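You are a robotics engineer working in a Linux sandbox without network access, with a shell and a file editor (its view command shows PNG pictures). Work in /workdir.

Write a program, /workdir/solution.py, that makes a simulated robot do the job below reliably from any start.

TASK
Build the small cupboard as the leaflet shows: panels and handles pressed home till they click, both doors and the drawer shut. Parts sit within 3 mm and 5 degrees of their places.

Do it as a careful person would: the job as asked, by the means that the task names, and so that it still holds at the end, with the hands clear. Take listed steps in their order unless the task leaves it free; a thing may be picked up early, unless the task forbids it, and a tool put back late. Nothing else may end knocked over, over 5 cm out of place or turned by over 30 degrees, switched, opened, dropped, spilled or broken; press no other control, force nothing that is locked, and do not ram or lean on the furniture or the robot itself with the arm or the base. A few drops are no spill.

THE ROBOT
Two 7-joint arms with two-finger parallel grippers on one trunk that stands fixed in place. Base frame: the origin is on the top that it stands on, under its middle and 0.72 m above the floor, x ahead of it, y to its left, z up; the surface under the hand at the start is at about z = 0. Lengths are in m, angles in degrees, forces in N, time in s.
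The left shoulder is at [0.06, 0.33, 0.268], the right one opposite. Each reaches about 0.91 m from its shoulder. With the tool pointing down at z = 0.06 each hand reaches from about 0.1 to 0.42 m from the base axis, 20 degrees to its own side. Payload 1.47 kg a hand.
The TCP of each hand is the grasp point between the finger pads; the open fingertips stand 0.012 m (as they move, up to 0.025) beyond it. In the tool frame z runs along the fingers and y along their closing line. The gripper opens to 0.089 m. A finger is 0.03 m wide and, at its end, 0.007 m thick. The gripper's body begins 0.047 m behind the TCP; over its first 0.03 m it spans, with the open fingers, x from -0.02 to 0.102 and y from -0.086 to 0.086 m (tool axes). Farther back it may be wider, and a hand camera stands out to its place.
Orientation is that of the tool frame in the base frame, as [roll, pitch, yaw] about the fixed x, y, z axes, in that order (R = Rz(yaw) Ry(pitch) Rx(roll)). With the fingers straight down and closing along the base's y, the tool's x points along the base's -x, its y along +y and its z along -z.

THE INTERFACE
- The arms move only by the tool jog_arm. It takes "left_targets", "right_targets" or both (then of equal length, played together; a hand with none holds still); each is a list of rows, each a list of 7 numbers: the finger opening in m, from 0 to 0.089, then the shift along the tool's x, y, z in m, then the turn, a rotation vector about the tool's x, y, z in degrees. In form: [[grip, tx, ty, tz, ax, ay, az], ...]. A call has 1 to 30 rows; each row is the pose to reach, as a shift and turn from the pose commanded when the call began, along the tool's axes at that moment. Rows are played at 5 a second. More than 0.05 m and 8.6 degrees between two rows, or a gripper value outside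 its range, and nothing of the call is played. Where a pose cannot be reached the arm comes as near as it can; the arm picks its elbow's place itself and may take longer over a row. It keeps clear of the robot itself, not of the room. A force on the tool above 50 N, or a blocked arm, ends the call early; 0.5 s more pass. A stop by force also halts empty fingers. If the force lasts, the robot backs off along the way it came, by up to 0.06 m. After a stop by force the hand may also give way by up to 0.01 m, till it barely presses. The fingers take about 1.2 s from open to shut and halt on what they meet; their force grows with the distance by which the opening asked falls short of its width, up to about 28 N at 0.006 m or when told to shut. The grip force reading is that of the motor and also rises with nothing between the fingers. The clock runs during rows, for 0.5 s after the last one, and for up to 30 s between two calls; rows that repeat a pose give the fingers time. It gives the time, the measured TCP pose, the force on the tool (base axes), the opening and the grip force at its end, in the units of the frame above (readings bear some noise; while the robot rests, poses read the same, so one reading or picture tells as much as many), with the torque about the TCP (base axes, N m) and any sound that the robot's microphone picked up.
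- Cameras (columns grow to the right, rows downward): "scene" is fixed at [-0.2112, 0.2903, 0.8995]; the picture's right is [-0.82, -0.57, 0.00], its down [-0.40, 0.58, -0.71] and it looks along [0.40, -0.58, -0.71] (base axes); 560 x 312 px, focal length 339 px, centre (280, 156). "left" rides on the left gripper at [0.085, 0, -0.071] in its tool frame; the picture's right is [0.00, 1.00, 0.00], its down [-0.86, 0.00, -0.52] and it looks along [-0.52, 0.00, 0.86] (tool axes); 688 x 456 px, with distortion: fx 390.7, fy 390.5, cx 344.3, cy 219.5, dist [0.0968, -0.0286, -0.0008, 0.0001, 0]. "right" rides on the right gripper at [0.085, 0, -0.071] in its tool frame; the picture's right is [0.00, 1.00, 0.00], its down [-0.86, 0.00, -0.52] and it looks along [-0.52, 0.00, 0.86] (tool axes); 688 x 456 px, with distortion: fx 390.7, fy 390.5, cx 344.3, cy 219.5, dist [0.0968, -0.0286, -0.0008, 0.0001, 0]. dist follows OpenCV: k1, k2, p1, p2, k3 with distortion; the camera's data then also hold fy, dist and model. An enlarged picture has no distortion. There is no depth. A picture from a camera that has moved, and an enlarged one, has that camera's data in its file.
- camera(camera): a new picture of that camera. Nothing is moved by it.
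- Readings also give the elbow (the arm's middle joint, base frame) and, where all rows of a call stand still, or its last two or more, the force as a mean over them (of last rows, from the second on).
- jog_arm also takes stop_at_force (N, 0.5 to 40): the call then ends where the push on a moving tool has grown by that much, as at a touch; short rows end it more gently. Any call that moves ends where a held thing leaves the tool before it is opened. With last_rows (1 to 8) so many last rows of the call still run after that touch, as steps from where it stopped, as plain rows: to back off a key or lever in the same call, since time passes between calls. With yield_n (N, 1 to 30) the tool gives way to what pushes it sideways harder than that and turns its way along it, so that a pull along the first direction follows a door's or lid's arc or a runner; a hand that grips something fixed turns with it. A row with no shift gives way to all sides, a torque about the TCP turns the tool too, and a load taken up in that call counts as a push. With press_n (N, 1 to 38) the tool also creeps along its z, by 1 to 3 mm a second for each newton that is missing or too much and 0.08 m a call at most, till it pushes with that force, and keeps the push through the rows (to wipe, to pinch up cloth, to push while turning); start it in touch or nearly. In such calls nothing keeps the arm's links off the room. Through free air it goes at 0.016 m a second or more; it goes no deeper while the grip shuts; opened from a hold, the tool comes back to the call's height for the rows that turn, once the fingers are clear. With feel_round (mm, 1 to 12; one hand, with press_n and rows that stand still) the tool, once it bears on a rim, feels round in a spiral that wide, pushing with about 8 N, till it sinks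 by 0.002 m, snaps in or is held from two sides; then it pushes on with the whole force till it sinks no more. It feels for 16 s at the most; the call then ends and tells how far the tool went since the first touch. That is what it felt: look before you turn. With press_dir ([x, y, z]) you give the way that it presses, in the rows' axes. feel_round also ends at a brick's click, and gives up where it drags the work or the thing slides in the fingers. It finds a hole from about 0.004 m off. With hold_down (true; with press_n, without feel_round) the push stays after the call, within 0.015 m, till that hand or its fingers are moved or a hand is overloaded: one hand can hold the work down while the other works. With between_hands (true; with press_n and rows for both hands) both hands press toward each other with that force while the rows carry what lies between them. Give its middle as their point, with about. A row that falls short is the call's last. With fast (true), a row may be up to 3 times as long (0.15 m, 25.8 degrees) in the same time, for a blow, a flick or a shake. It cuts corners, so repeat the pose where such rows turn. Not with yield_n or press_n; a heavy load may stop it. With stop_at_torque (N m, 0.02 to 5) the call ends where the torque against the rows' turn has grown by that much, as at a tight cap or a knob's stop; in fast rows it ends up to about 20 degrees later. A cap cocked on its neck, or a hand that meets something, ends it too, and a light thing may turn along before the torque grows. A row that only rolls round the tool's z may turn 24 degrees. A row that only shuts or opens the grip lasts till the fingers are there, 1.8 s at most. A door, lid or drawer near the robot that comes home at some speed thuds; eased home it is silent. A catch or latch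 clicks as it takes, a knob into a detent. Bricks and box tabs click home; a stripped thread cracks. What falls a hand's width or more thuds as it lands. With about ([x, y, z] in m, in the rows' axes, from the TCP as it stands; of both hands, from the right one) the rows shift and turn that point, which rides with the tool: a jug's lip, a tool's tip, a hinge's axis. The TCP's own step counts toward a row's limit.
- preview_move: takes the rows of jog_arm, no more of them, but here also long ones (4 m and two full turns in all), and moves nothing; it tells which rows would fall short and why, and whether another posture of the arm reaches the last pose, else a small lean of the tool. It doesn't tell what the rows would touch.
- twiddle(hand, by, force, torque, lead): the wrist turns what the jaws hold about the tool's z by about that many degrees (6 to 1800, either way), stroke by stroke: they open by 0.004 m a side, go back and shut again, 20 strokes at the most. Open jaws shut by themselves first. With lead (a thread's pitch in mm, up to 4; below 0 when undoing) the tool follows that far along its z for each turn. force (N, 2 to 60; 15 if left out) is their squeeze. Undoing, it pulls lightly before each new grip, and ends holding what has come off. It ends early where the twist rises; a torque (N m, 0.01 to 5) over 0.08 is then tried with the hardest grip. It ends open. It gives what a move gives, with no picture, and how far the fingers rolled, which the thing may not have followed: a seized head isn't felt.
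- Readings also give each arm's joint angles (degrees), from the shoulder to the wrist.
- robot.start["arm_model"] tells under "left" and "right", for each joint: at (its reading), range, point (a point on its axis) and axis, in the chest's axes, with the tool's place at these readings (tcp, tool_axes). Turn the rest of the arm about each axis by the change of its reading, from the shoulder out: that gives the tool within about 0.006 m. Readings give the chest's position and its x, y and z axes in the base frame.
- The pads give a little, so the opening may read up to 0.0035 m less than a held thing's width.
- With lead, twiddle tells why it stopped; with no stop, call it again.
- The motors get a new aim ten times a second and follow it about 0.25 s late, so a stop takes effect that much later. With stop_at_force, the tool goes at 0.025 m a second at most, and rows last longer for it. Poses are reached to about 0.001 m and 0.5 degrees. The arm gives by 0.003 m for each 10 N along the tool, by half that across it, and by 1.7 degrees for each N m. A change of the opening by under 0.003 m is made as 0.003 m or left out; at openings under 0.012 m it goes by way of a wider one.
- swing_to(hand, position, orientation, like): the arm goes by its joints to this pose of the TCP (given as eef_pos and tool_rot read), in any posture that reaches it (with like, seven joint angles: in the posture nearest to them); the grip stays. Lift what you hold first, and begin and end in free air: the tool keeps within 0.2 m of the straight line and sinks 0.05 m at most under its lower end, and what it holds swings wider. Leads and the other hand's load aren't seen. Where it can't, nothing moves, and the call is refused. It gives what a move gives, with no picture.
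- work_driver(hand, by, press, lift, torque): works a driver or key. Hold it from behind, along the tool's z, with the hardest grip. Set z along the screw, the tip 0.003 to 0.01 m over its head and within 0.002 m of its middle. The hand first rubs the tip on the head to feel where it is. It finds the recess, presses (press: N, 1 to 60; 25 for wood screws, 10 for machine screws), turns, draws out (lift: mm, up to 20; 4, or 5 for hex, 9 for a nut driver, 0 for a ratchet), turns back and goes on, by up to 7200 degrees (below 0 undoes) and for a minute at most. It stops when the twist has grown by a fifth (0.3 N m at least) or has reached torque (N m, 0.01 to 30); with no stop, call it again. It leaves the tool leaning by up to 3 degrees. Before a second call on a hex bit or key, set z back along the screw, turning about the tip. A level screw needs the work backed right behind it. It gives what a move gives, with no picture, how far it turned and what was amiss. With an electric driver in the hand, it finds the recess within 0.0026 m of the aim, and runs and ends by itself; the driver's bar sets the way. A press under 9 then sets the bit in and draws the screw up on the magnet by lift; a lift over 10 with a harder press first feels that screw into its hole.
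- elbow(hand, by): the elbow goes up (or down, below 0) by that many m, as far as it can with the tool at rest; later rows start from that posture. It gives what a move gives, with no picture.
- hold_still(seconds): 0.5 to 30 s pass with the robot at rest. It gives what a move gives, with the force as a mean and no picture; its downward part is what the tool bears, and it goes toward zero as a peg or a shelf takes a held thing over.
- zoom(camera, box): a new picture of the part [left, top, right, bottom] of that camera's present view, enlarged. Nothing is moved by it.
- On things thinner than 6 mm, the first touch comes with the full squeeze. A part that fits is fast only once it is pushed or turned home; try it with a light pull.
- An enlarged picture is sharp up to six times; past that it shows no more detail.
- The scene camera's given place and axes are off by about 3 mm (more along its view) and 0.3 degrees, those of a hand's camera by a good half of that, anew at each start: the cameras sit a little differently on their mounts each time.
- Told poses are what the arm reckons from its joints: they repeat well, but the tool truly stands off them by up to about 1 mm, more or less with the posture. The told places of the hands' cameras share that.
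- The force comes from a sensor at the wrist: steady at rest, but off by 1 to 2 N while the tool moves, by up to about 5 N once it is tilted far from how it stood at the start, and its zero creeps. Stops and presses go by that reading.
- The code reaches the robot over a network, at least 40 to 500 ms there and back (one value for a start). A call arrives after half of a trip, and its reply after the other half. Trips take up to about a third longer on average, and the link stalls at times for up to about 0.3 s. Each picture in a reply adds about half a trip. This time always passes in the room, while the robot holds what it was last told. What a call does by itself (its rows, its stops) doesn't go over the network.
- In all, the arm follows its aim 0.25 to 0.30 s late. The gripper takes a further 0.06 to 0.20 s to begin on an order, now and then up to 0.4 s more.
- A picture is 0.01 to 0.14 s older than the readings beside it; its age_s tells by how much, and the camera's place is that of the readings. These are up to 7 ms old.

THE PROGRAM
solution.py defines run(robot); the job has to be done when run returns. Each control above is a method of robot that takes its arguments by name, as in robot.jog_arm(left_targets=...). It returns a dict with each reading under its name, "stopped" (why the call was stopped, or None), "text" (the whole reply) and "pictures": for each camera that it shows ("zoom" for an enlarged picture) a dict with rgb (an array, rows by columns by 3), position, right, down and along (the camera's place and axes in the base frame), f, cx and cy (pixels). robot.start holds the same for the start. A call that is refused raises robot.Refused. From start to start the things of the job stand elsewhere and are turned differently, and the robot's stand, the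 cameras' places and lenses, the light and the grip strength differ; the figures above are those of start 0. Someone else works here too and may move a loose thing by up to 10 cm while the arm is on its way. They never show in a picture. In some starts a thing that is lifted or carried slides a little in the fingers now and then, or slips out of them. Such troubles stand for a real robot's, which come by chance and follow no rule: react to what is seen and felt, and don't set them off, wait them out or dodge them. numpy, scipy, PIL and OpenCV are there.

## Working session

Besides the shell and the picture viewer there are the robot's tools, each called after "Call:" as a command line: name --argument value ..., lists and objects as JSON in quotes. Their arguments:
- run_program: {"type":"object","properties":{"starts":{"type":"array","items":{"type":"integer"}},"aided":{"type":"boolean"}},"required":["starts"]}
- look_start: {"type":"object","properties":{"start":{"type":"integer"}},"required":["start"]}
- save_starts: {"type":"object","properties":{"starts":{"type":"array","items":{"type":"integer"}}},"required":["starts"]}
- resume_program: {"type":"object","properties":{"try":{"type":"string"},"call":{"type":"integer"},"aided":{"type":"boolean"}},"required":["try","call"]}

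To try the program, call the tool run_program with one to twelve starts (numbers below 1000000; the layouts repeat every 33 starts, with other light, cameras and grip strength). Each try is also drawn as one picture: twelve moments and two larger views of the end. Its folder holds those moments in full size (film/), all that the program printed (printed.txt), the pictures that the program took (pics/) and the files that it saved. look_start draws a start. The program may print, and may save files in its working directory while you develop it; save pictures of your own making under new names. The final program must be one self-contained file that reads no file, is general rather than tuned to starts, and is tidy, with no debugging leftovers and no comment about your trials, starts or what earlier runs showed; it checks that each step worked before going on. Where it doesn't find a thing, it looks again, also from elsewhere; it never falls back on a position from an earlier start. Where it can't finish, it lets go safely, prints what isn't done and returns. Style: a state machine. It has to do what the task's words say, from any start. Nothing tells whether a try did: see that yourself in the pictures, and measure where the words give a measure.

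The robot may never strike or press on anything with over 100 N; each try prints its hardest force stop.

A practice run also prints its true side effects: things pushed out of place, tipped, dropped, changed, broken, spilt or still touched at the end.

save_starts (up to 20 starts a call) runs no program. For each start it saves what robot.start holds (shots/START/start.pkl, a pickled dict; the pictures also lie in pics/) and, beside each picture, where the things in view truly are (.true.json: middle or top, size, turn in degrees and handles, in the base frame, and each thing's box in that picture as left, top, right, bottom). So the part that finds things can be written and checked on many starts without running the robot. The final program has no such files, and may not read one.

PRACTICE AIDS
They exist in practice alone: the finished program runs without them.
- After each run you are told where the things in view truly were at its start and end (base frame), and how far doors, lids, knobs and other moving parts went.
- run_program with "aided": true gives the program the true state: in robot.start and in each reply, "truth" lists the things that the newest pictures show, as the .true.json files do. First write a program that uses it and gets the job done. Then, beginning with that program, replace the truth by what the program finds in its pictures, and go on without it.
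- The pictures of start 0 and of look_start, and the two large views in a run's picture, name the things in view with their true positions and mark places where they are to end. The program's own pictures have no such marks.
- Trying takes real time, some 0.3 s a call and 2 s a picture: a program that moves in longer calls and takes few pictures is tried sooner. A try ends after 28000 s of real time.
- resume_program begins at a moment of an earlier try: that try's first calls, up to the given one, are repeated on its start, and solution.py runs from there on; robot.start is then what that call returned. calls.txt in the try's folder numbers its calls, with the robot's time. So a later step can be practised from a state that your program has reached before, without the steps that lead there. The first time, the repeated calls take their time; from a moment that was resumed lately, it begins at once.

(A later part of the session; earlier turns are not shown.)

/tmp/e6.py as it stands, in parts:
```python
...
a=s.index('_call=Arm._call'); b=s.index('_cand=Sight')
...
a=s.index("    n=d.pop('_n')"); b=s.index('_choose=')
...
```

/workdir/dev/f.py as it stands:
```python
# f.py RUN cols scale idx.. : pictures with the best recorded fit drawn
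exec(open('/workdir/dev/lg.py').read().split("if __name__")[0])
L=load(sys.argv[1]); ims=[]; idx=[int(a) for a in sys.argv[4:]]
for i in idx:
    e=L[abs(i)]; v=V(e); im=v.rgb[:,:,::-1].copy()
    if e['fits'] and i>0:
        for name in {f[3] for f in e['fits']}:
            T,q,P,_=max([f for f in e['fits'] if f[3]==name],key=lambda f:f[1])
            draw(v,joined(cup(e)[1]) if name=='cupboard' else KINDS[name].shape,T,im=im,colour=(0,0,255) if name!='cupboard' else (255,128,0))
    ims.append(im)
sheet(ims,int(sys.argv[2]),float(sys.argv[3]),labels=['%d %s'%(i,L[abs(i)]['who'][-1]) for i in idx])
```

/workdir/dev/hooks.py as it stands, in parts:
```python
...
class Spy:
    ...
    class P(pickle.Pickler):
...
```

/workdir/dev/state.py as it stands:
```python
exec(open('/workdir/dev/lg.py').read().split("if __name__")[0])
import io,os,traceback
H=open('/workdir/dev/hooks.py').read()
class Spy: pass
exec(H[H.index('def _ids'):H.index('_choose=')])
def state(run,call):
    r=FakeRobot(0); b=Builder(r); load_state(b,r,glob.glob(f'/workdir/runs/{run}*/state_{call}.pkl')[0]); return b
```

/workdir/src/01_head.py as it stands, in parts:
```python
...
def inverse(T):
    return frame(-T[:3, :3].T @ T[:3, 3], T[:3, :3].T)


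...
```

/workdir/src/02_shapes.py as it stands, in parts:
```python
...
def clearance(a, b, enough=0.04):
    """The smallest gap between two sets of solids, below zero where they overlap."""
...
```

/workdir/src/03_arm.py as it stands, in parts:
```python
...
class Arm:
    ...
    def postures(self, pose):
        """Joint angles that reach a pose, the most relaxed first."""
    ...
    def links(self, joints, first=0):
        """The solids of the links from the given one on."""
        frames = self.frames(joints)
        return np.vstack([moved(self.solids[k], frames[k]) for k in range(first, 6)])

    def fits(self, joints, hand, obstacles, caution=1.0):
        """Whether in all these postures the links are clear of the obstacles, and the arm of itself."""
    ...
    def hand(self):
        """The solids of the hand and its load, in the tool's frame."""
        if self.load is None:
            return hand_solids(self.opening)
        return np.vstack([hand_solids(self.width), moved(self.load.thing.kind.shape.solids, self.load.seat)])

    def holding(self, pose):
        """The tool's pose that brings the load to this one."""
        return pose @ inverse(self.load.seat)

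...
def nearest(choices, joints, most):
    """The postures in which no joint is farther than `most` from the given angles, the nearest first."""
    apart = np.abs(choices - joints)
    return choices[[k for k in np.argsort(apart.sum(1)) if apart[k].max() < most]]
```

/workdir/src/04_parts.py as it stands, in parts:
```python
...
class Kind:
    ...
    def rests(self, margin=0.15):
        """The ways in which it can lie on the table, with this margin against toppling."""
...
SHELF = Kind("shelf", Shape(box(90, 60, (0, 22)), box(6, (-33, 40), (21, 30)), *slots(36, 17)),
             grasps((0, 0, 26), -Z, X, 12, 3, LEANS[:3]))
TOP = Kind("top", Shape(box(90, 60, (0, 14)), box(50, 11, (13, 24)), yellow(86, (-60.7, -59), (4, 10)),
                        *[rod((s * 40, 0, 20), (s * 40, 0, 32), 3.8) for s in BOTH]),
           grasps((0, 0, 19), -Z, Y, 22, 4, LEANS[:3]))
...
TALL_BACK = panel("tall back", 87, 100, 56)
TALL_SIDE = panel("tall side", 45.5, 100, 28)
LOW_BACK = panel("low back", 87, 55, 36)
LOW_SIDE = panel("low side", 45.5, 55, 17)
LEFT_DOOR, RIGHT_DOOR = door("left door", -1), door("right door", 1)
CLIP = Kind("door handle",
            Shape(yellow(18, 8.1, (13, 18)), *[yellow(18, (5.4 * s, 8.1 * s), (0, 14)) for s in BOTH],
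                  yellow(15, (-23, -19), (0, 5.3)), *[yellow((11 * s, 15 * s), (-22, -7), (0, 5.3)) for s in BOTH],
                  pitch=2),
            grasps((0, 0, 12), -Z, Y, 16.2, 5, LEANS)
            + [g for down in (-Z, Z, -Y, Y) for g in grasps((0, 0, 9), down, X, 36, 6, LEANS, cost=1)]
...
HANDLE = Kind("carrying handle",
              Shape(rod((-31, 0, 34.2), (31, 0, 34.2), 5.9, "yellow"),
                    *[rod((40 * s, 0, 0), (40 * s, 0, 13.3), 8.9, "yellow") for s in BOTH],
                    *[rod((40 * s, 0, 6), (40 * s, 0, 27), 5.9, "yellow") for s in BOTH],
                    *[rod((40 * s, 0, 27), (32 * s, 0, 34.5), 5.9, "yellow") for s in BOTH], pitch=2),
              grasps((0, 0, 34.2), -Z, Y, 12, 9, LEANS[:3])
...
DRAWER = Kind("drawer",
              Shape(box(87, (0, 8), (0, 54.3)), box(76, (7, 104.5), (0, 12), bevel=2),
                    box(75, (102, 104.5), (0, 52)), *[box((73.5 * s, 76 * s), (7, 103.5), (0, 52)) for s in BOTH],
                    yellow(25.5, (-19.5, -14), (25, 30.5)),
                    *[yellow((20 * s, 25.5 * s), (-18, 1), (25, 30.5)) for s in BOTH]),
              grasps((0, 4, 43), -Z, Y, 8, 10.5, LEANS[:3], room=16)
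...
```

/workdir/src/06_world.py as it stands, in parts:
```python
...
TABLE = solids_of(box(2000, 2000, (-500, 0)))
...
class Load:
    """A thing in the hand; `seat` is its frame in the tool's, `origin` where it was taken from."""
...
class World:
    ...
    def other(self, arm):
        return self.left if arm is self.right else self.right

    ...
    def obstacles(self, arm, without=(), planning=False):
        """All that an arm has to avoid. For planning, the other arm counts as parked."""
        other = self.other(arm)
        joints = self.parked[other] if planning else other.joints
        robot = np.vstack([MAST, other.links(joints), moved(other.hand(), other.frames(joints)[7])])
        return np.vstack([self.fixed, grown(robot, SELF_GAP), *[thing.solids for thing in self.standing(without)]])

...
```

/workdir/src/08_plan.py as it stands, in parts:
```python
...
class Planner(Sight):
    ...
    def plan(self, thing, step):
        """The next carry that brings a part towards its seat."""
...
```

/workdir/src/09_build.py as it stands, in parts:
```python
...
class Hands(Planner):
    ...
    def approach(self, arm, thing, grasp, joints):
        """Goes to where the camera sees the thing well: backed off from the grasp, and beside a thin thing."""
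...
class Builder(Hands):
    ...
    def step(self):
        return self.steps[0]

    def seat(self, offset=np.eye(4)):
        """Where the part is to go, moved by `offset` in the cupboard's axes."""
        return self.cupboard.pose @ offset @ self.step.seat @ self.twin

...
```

```bash
cd /workdir; awk '/v25 l/{f=1} /v29/{f=0} f' runs/028_start118/out.txt | cut -c1-150; python dev/f.py 028_start118 3 0.7 24 25 26 27 41 50
```

```text
  v25 l observe left door [-0.1 -0.4  0. ] [-0.2  0.   0. ] q0.71 err [-0.2 -0.1] -0.2 
Trouble: the left arm cannot get there.
   #164 l put_down z117.9 F[-0.2 -0.3 -1.3] w9.9  
   #166 l lower z111.3 F[-0.3 -0.4 -0.3] w9.9 row 6: F 
      h7.1 (0, 0)
   #168 l lower z111.5 F[ 0.2 -0.7 -0.6] w9.9 row 6: F 
      h7.3 (0, 1.3)
   #170 l lower z111.3 F[ 0.5 -0.4  0. ] w9.9 row 6: F 
      h7.1 (0, -1.3)
  v26 look_across left door [-1.6 -0.8 -7.7] [ 0.  0. -0.] q0.98
   #186 l put_down z125.7 F[ 0.1 -0.8 -0.9] w9.9  
   #187 l put_down z126.0 F[ 0.1 -0.8 -1. ] w9.9  
   #190 l lower z122.5 F[ 0.2 -0.9 -0.4] w9.9 row 4: F 
      h10.6 (0, 0)
   #193 l lower z122.4 F[-0.3 -0.1  0.3] w9.9 row 5: F 
      h10.5 (0, 1.3)
   #196 l lower z122.4 F[ 0.  -0.3 -0.3] w9.9 row 5: F 
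      h10.5 (0, -1.3)
   #199 l lower z122.4 F[ 0.3 -0.8 -0.2] w9.9 row 4: F 
      h10.5 (1.8, 0)
   #201 l lower z122.0 F[-0.3 -0.3 -0.4] w9.9 row 4: F 
      h10.1 (-1.8, 0)
   #203 l lower z122.3 F[0.3 0.  0. ] w9.9 row 4: F 
      h10.4 (0, 2.6)
   #206 l lower z122.4 F[-0.2 -0.7 -0.1] w9.9 row 4: F 
      h10.5 (0, -2.6)
   #209 l lower z122.5 F[-0.2 -0.5 -0.3] w9.9 row 4: F 
      h10.6 (3.6, 0)
   #212 l lower z122.2 F[-0.1 -0.5 -0.3] w9.9 row 4: F 
      h10.3 (-3.6, 0)
  v27 look_across left door [-0.2 -0.9  0.8] [-0.   0.2 -0. ] q0.98
Trouble: the left door does not go into its pocket.
   #231 l feel z108.1 F[-0.2 -0.2  0. ] w9.9 row 21: F 
```

View /workdir/dev/m.png

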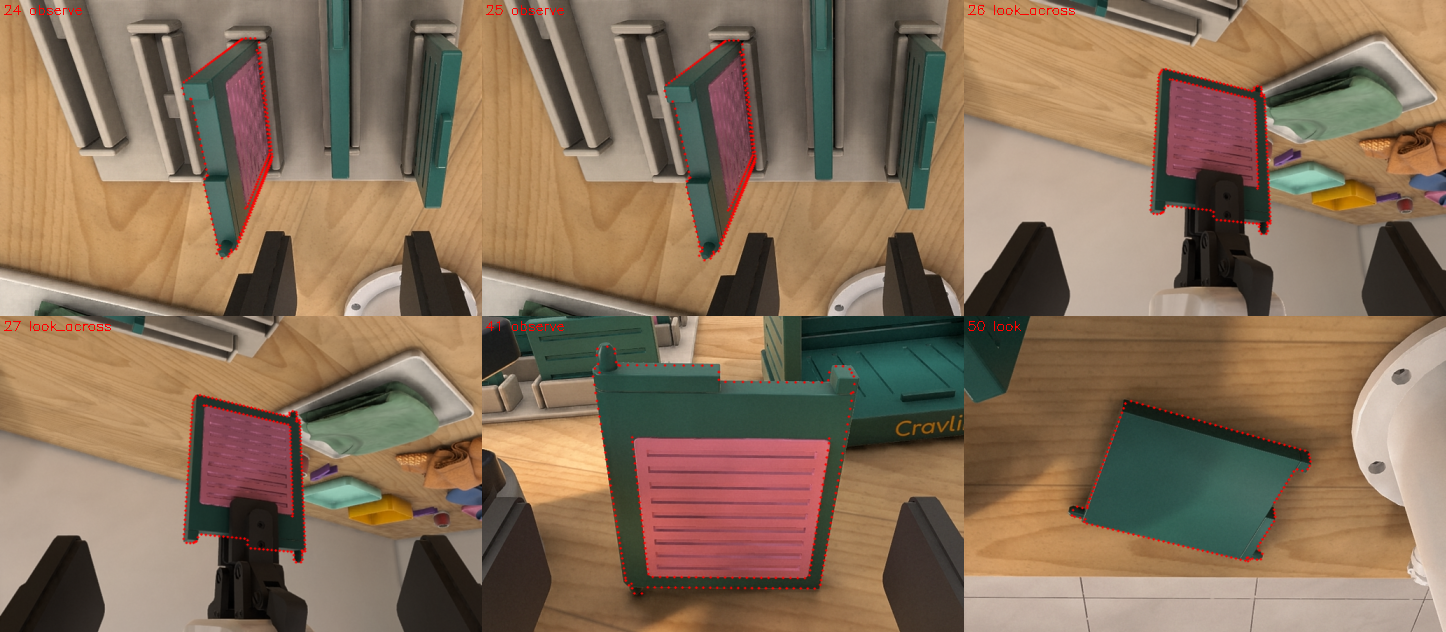

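```bash
cd /workdir; cat > /tmp/a.py <<'E'
exec(open('/workdir/dev/state.py').read())
def why(b,arm,goal,like):
    for planning in (True,False):
        ob=b.obstacles(arm,planning=planning); P=nearest(arm.postures(goal),like,60)[:6]
        print(planning,[(q.round().tolist(),arm.fits(q[None],arm.hand(),TABLE),round(clearance(arm.links(q,1),ob)*1000,1)) for q in P[:4]])
    o=b.other(arm); print('other',o.joints.round(),b.parked[o].round())
b=state('028_start129',304); th=[t for t in b.things if t.kind is CLIP][0]; m=b.plan(th,b.step); b.left.opening=m.grasp.opening
b.travel=lambda arm,goal,like=None,alone=True: why(b,arm,goal,like)
b.approach(m.arm,th,m.grasp,m.taking)
b=state('028_start118',156); th=[t for t in b.things if t.kind is LEFT_DOOR][0]; m=b.plan(th,b.step); a=m.arm; a.width=.01; a.load=Load(th,m.grasp,inverse(m.grasp.tool),th.pose); b.twin=np.eye(4)
why(b,a,a.holding(b.seat(b.step.way[0])),m.putting)
E
python -W ignore /tmp/a.py
```

```text
True [([74.0, 50.0, -0.0, 61.0, 0.0, 69.0, -67.0], True, np.float64(13.3)), ([82.0, 51.0, -15.0, 60.0, 12.0, 70.0, -72.0], True, np.float64(13.3)), ([66.0, 51.0, 15.0, 60.0, -12.0, 70.0, -61.0], True, np.float64(13.3)), ([90.0, 54.0, -30.0, 60.0, 25.0, 72.0, -78.0], True, np.float64(13.3))]
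False [([74.0, 50.0, -0.0, 61.0, 0.0, 69.0, -67.0], True, np.float64(9.5)), ([82.0, 51.0, -15.0, 60.0, 12.0, 70.0, -72.0], True, np.float64(9.5)), ([66.0, 51.0, 15.0, 60.0, -12.0, 70.0, -61.0], True, np.float64(9.5)), ([90.0, 54.0, -30.0, 60.0, 25.0, 72.0, -78.0], True, np.float64(9.3))]
other [-145.  -19.   -4.  124.   -1.   75.    1.] [-150.  -19.    0.  124.    0.   75.    0.]
True [([79.0, 6.0, -0.0, 106.0, -0.0, 68.0, 11.0], True, np.float64(13.9)), ([93.0, 7.0, -15.0, 106.0, 2.0, 68.0, 10.0], True, np.float64(13.9)), ([65.0, 7.0, 15.0, 106.0, -2.0, 68.0, 13.0], True, np.float64(13.9)), ([51.0, 7.0, 30.0, 106.0, -4.0, 68.0, 14.0], True, np.float64(13.9))]
False [([79.0, 6.0, -0.0, 106.0, -0.0, 68.0, 11.0], True, np.float64(9.2)), ([93.0, 7.0, -15.0, 106.0, 2.0, 68.0, 10.0], True, np.float64(9.2)), ([65.0, 7.0, 15.0, 106.0, -2.0, 68.0, 13.0], True, np.float64(9.2)), ([51.0, 7.0, 30.0, 106.0, -4.0, 68.0, 14.0], True, np.float64(9.2))]
other [-145.  -19.   -4.  124.   -1.   75.    1.] [-150.  -19.    0.  124.    0.   75.    0.]
```

```bash
cd /workdir; awk '/v41 l/{f=1} /v43/{f=0} f' runs/028_start118/out.txt | cut -c1-190; python dev/f.py 028_start137 3 0.7 42 43 44 45 46 47; cat > /tmp/a.py <<'E'
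exec(open('/workdir/dev/lg.py').read().split("if __name__")[0])
for k in (CLIP,HANDLE,DRAWER,SHELF,TOP,LEFT_DOOR,TALL_BACK,TALL_SIDE,LOW_BACK,LOW_SIDE):
    print(k.name,len(k.grasps),[r[2,:3].round(2).tolist() for r in k.rests()],'| weak',len(k.rests(.03)))
E
python /tmp/a.py
```

```text
  v41 l observe left door [1.3 1.4 0.1] [ 0.1 -0.  -0.6] q0.85 err [-0.3  0.4] -0.6 tilt 5/6 
   #307 l put_down z237.6 F[-0.6  0.2 -0.3] w54.8 row 6: the held thing left the tool; the commanded pose is now the mea 
Trouble: the left door slipped out of the fingers.
door handle 50 [[1.0, 0.0, 0.0], [0.0, 0.0, 1.0], [0.0, -1.0, 0.0], [-1.0, 0.0, 0.0], [-0.0, 0.0, -1.0], [0.0, 0.65, -0.76]] | weak 8
carrying handle 18 [[0.0, -0.99, -0.14], [0.0, 0.0, 1.0]] | weak 2
drawer 12 [[-0.99, -0.11, -0.0], [0.99, -0.11, -0.0], [0.0, 0.0, 1.0], [0.0, -0.02, -1.0], [0.0, -1.0, 0.0]] | weak 6
shelf 6 [[0.0, 0.0, 1.0], [0.0, 1.0, 0.0], [0.0, -1.0, 0.0], [-0.0, 0.0, -1.0]] | weak 6
top 6 [[0.0, 0.0, 1.0], [0.0, -0.31, -0.95], [0.0, 0.31, -0.95]] | weak 8
left door 38 [[0.0, -1.0, 0.0], [0.0, 1.0, 0.0]] | weak 5
tall back 36 [[0.0, 1.0, 0.0]] | weak 4
tall side 38 [[0.0, 1.0, 0.0]] | weak 5
low back 36 [[0.0, 1.0, 0.0]] | weak 4
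low side 38 [[0.0, 1.0, 0.0]] | weak 4
```

View /workdir/dev/m.png

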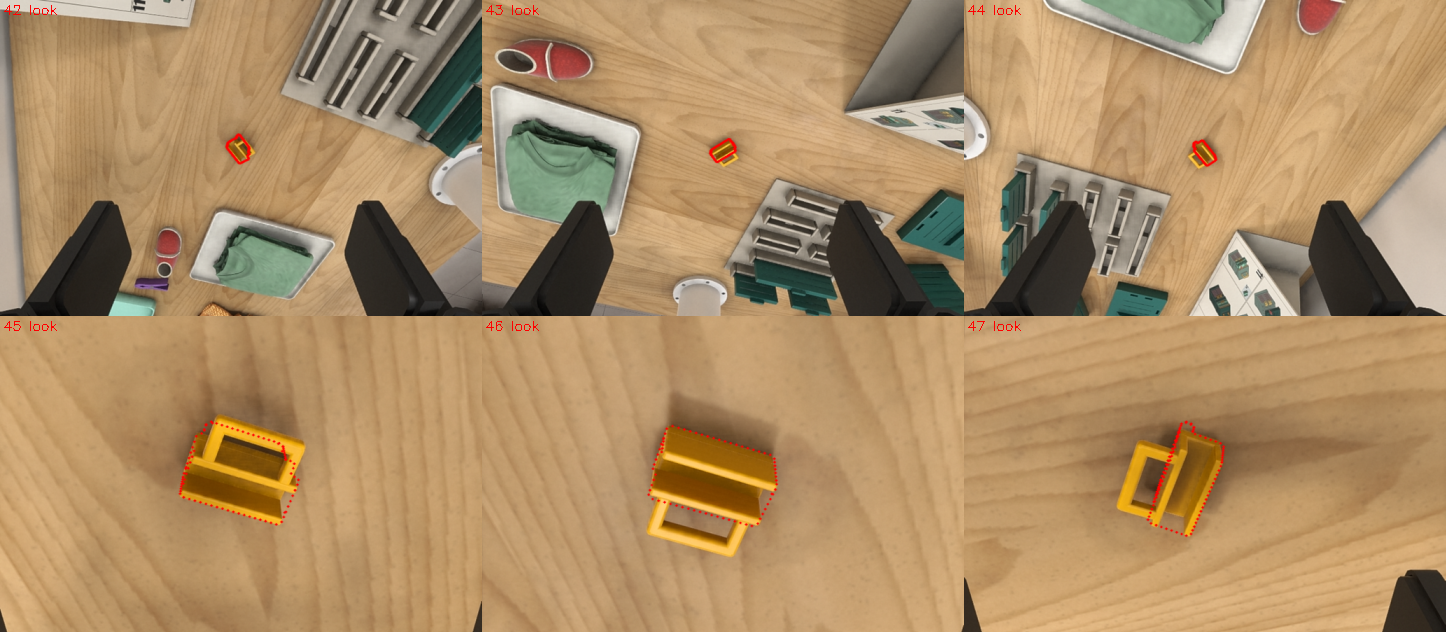

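```bash
cd /workdir && wc -l src/*.py dev/hooks.py
```

```text
   119 src/01_head.py
   176 src/02_shapes.py
   260 src/03_arm.py
   154 src/04_parts.py
   398 src/05_vision.py
   196 src/06_world.py
   281 src/07_sight.py
   161 src/08_plan.py
   463 src/09_build.py
   167 dev/hooks.py
  2375 total
```

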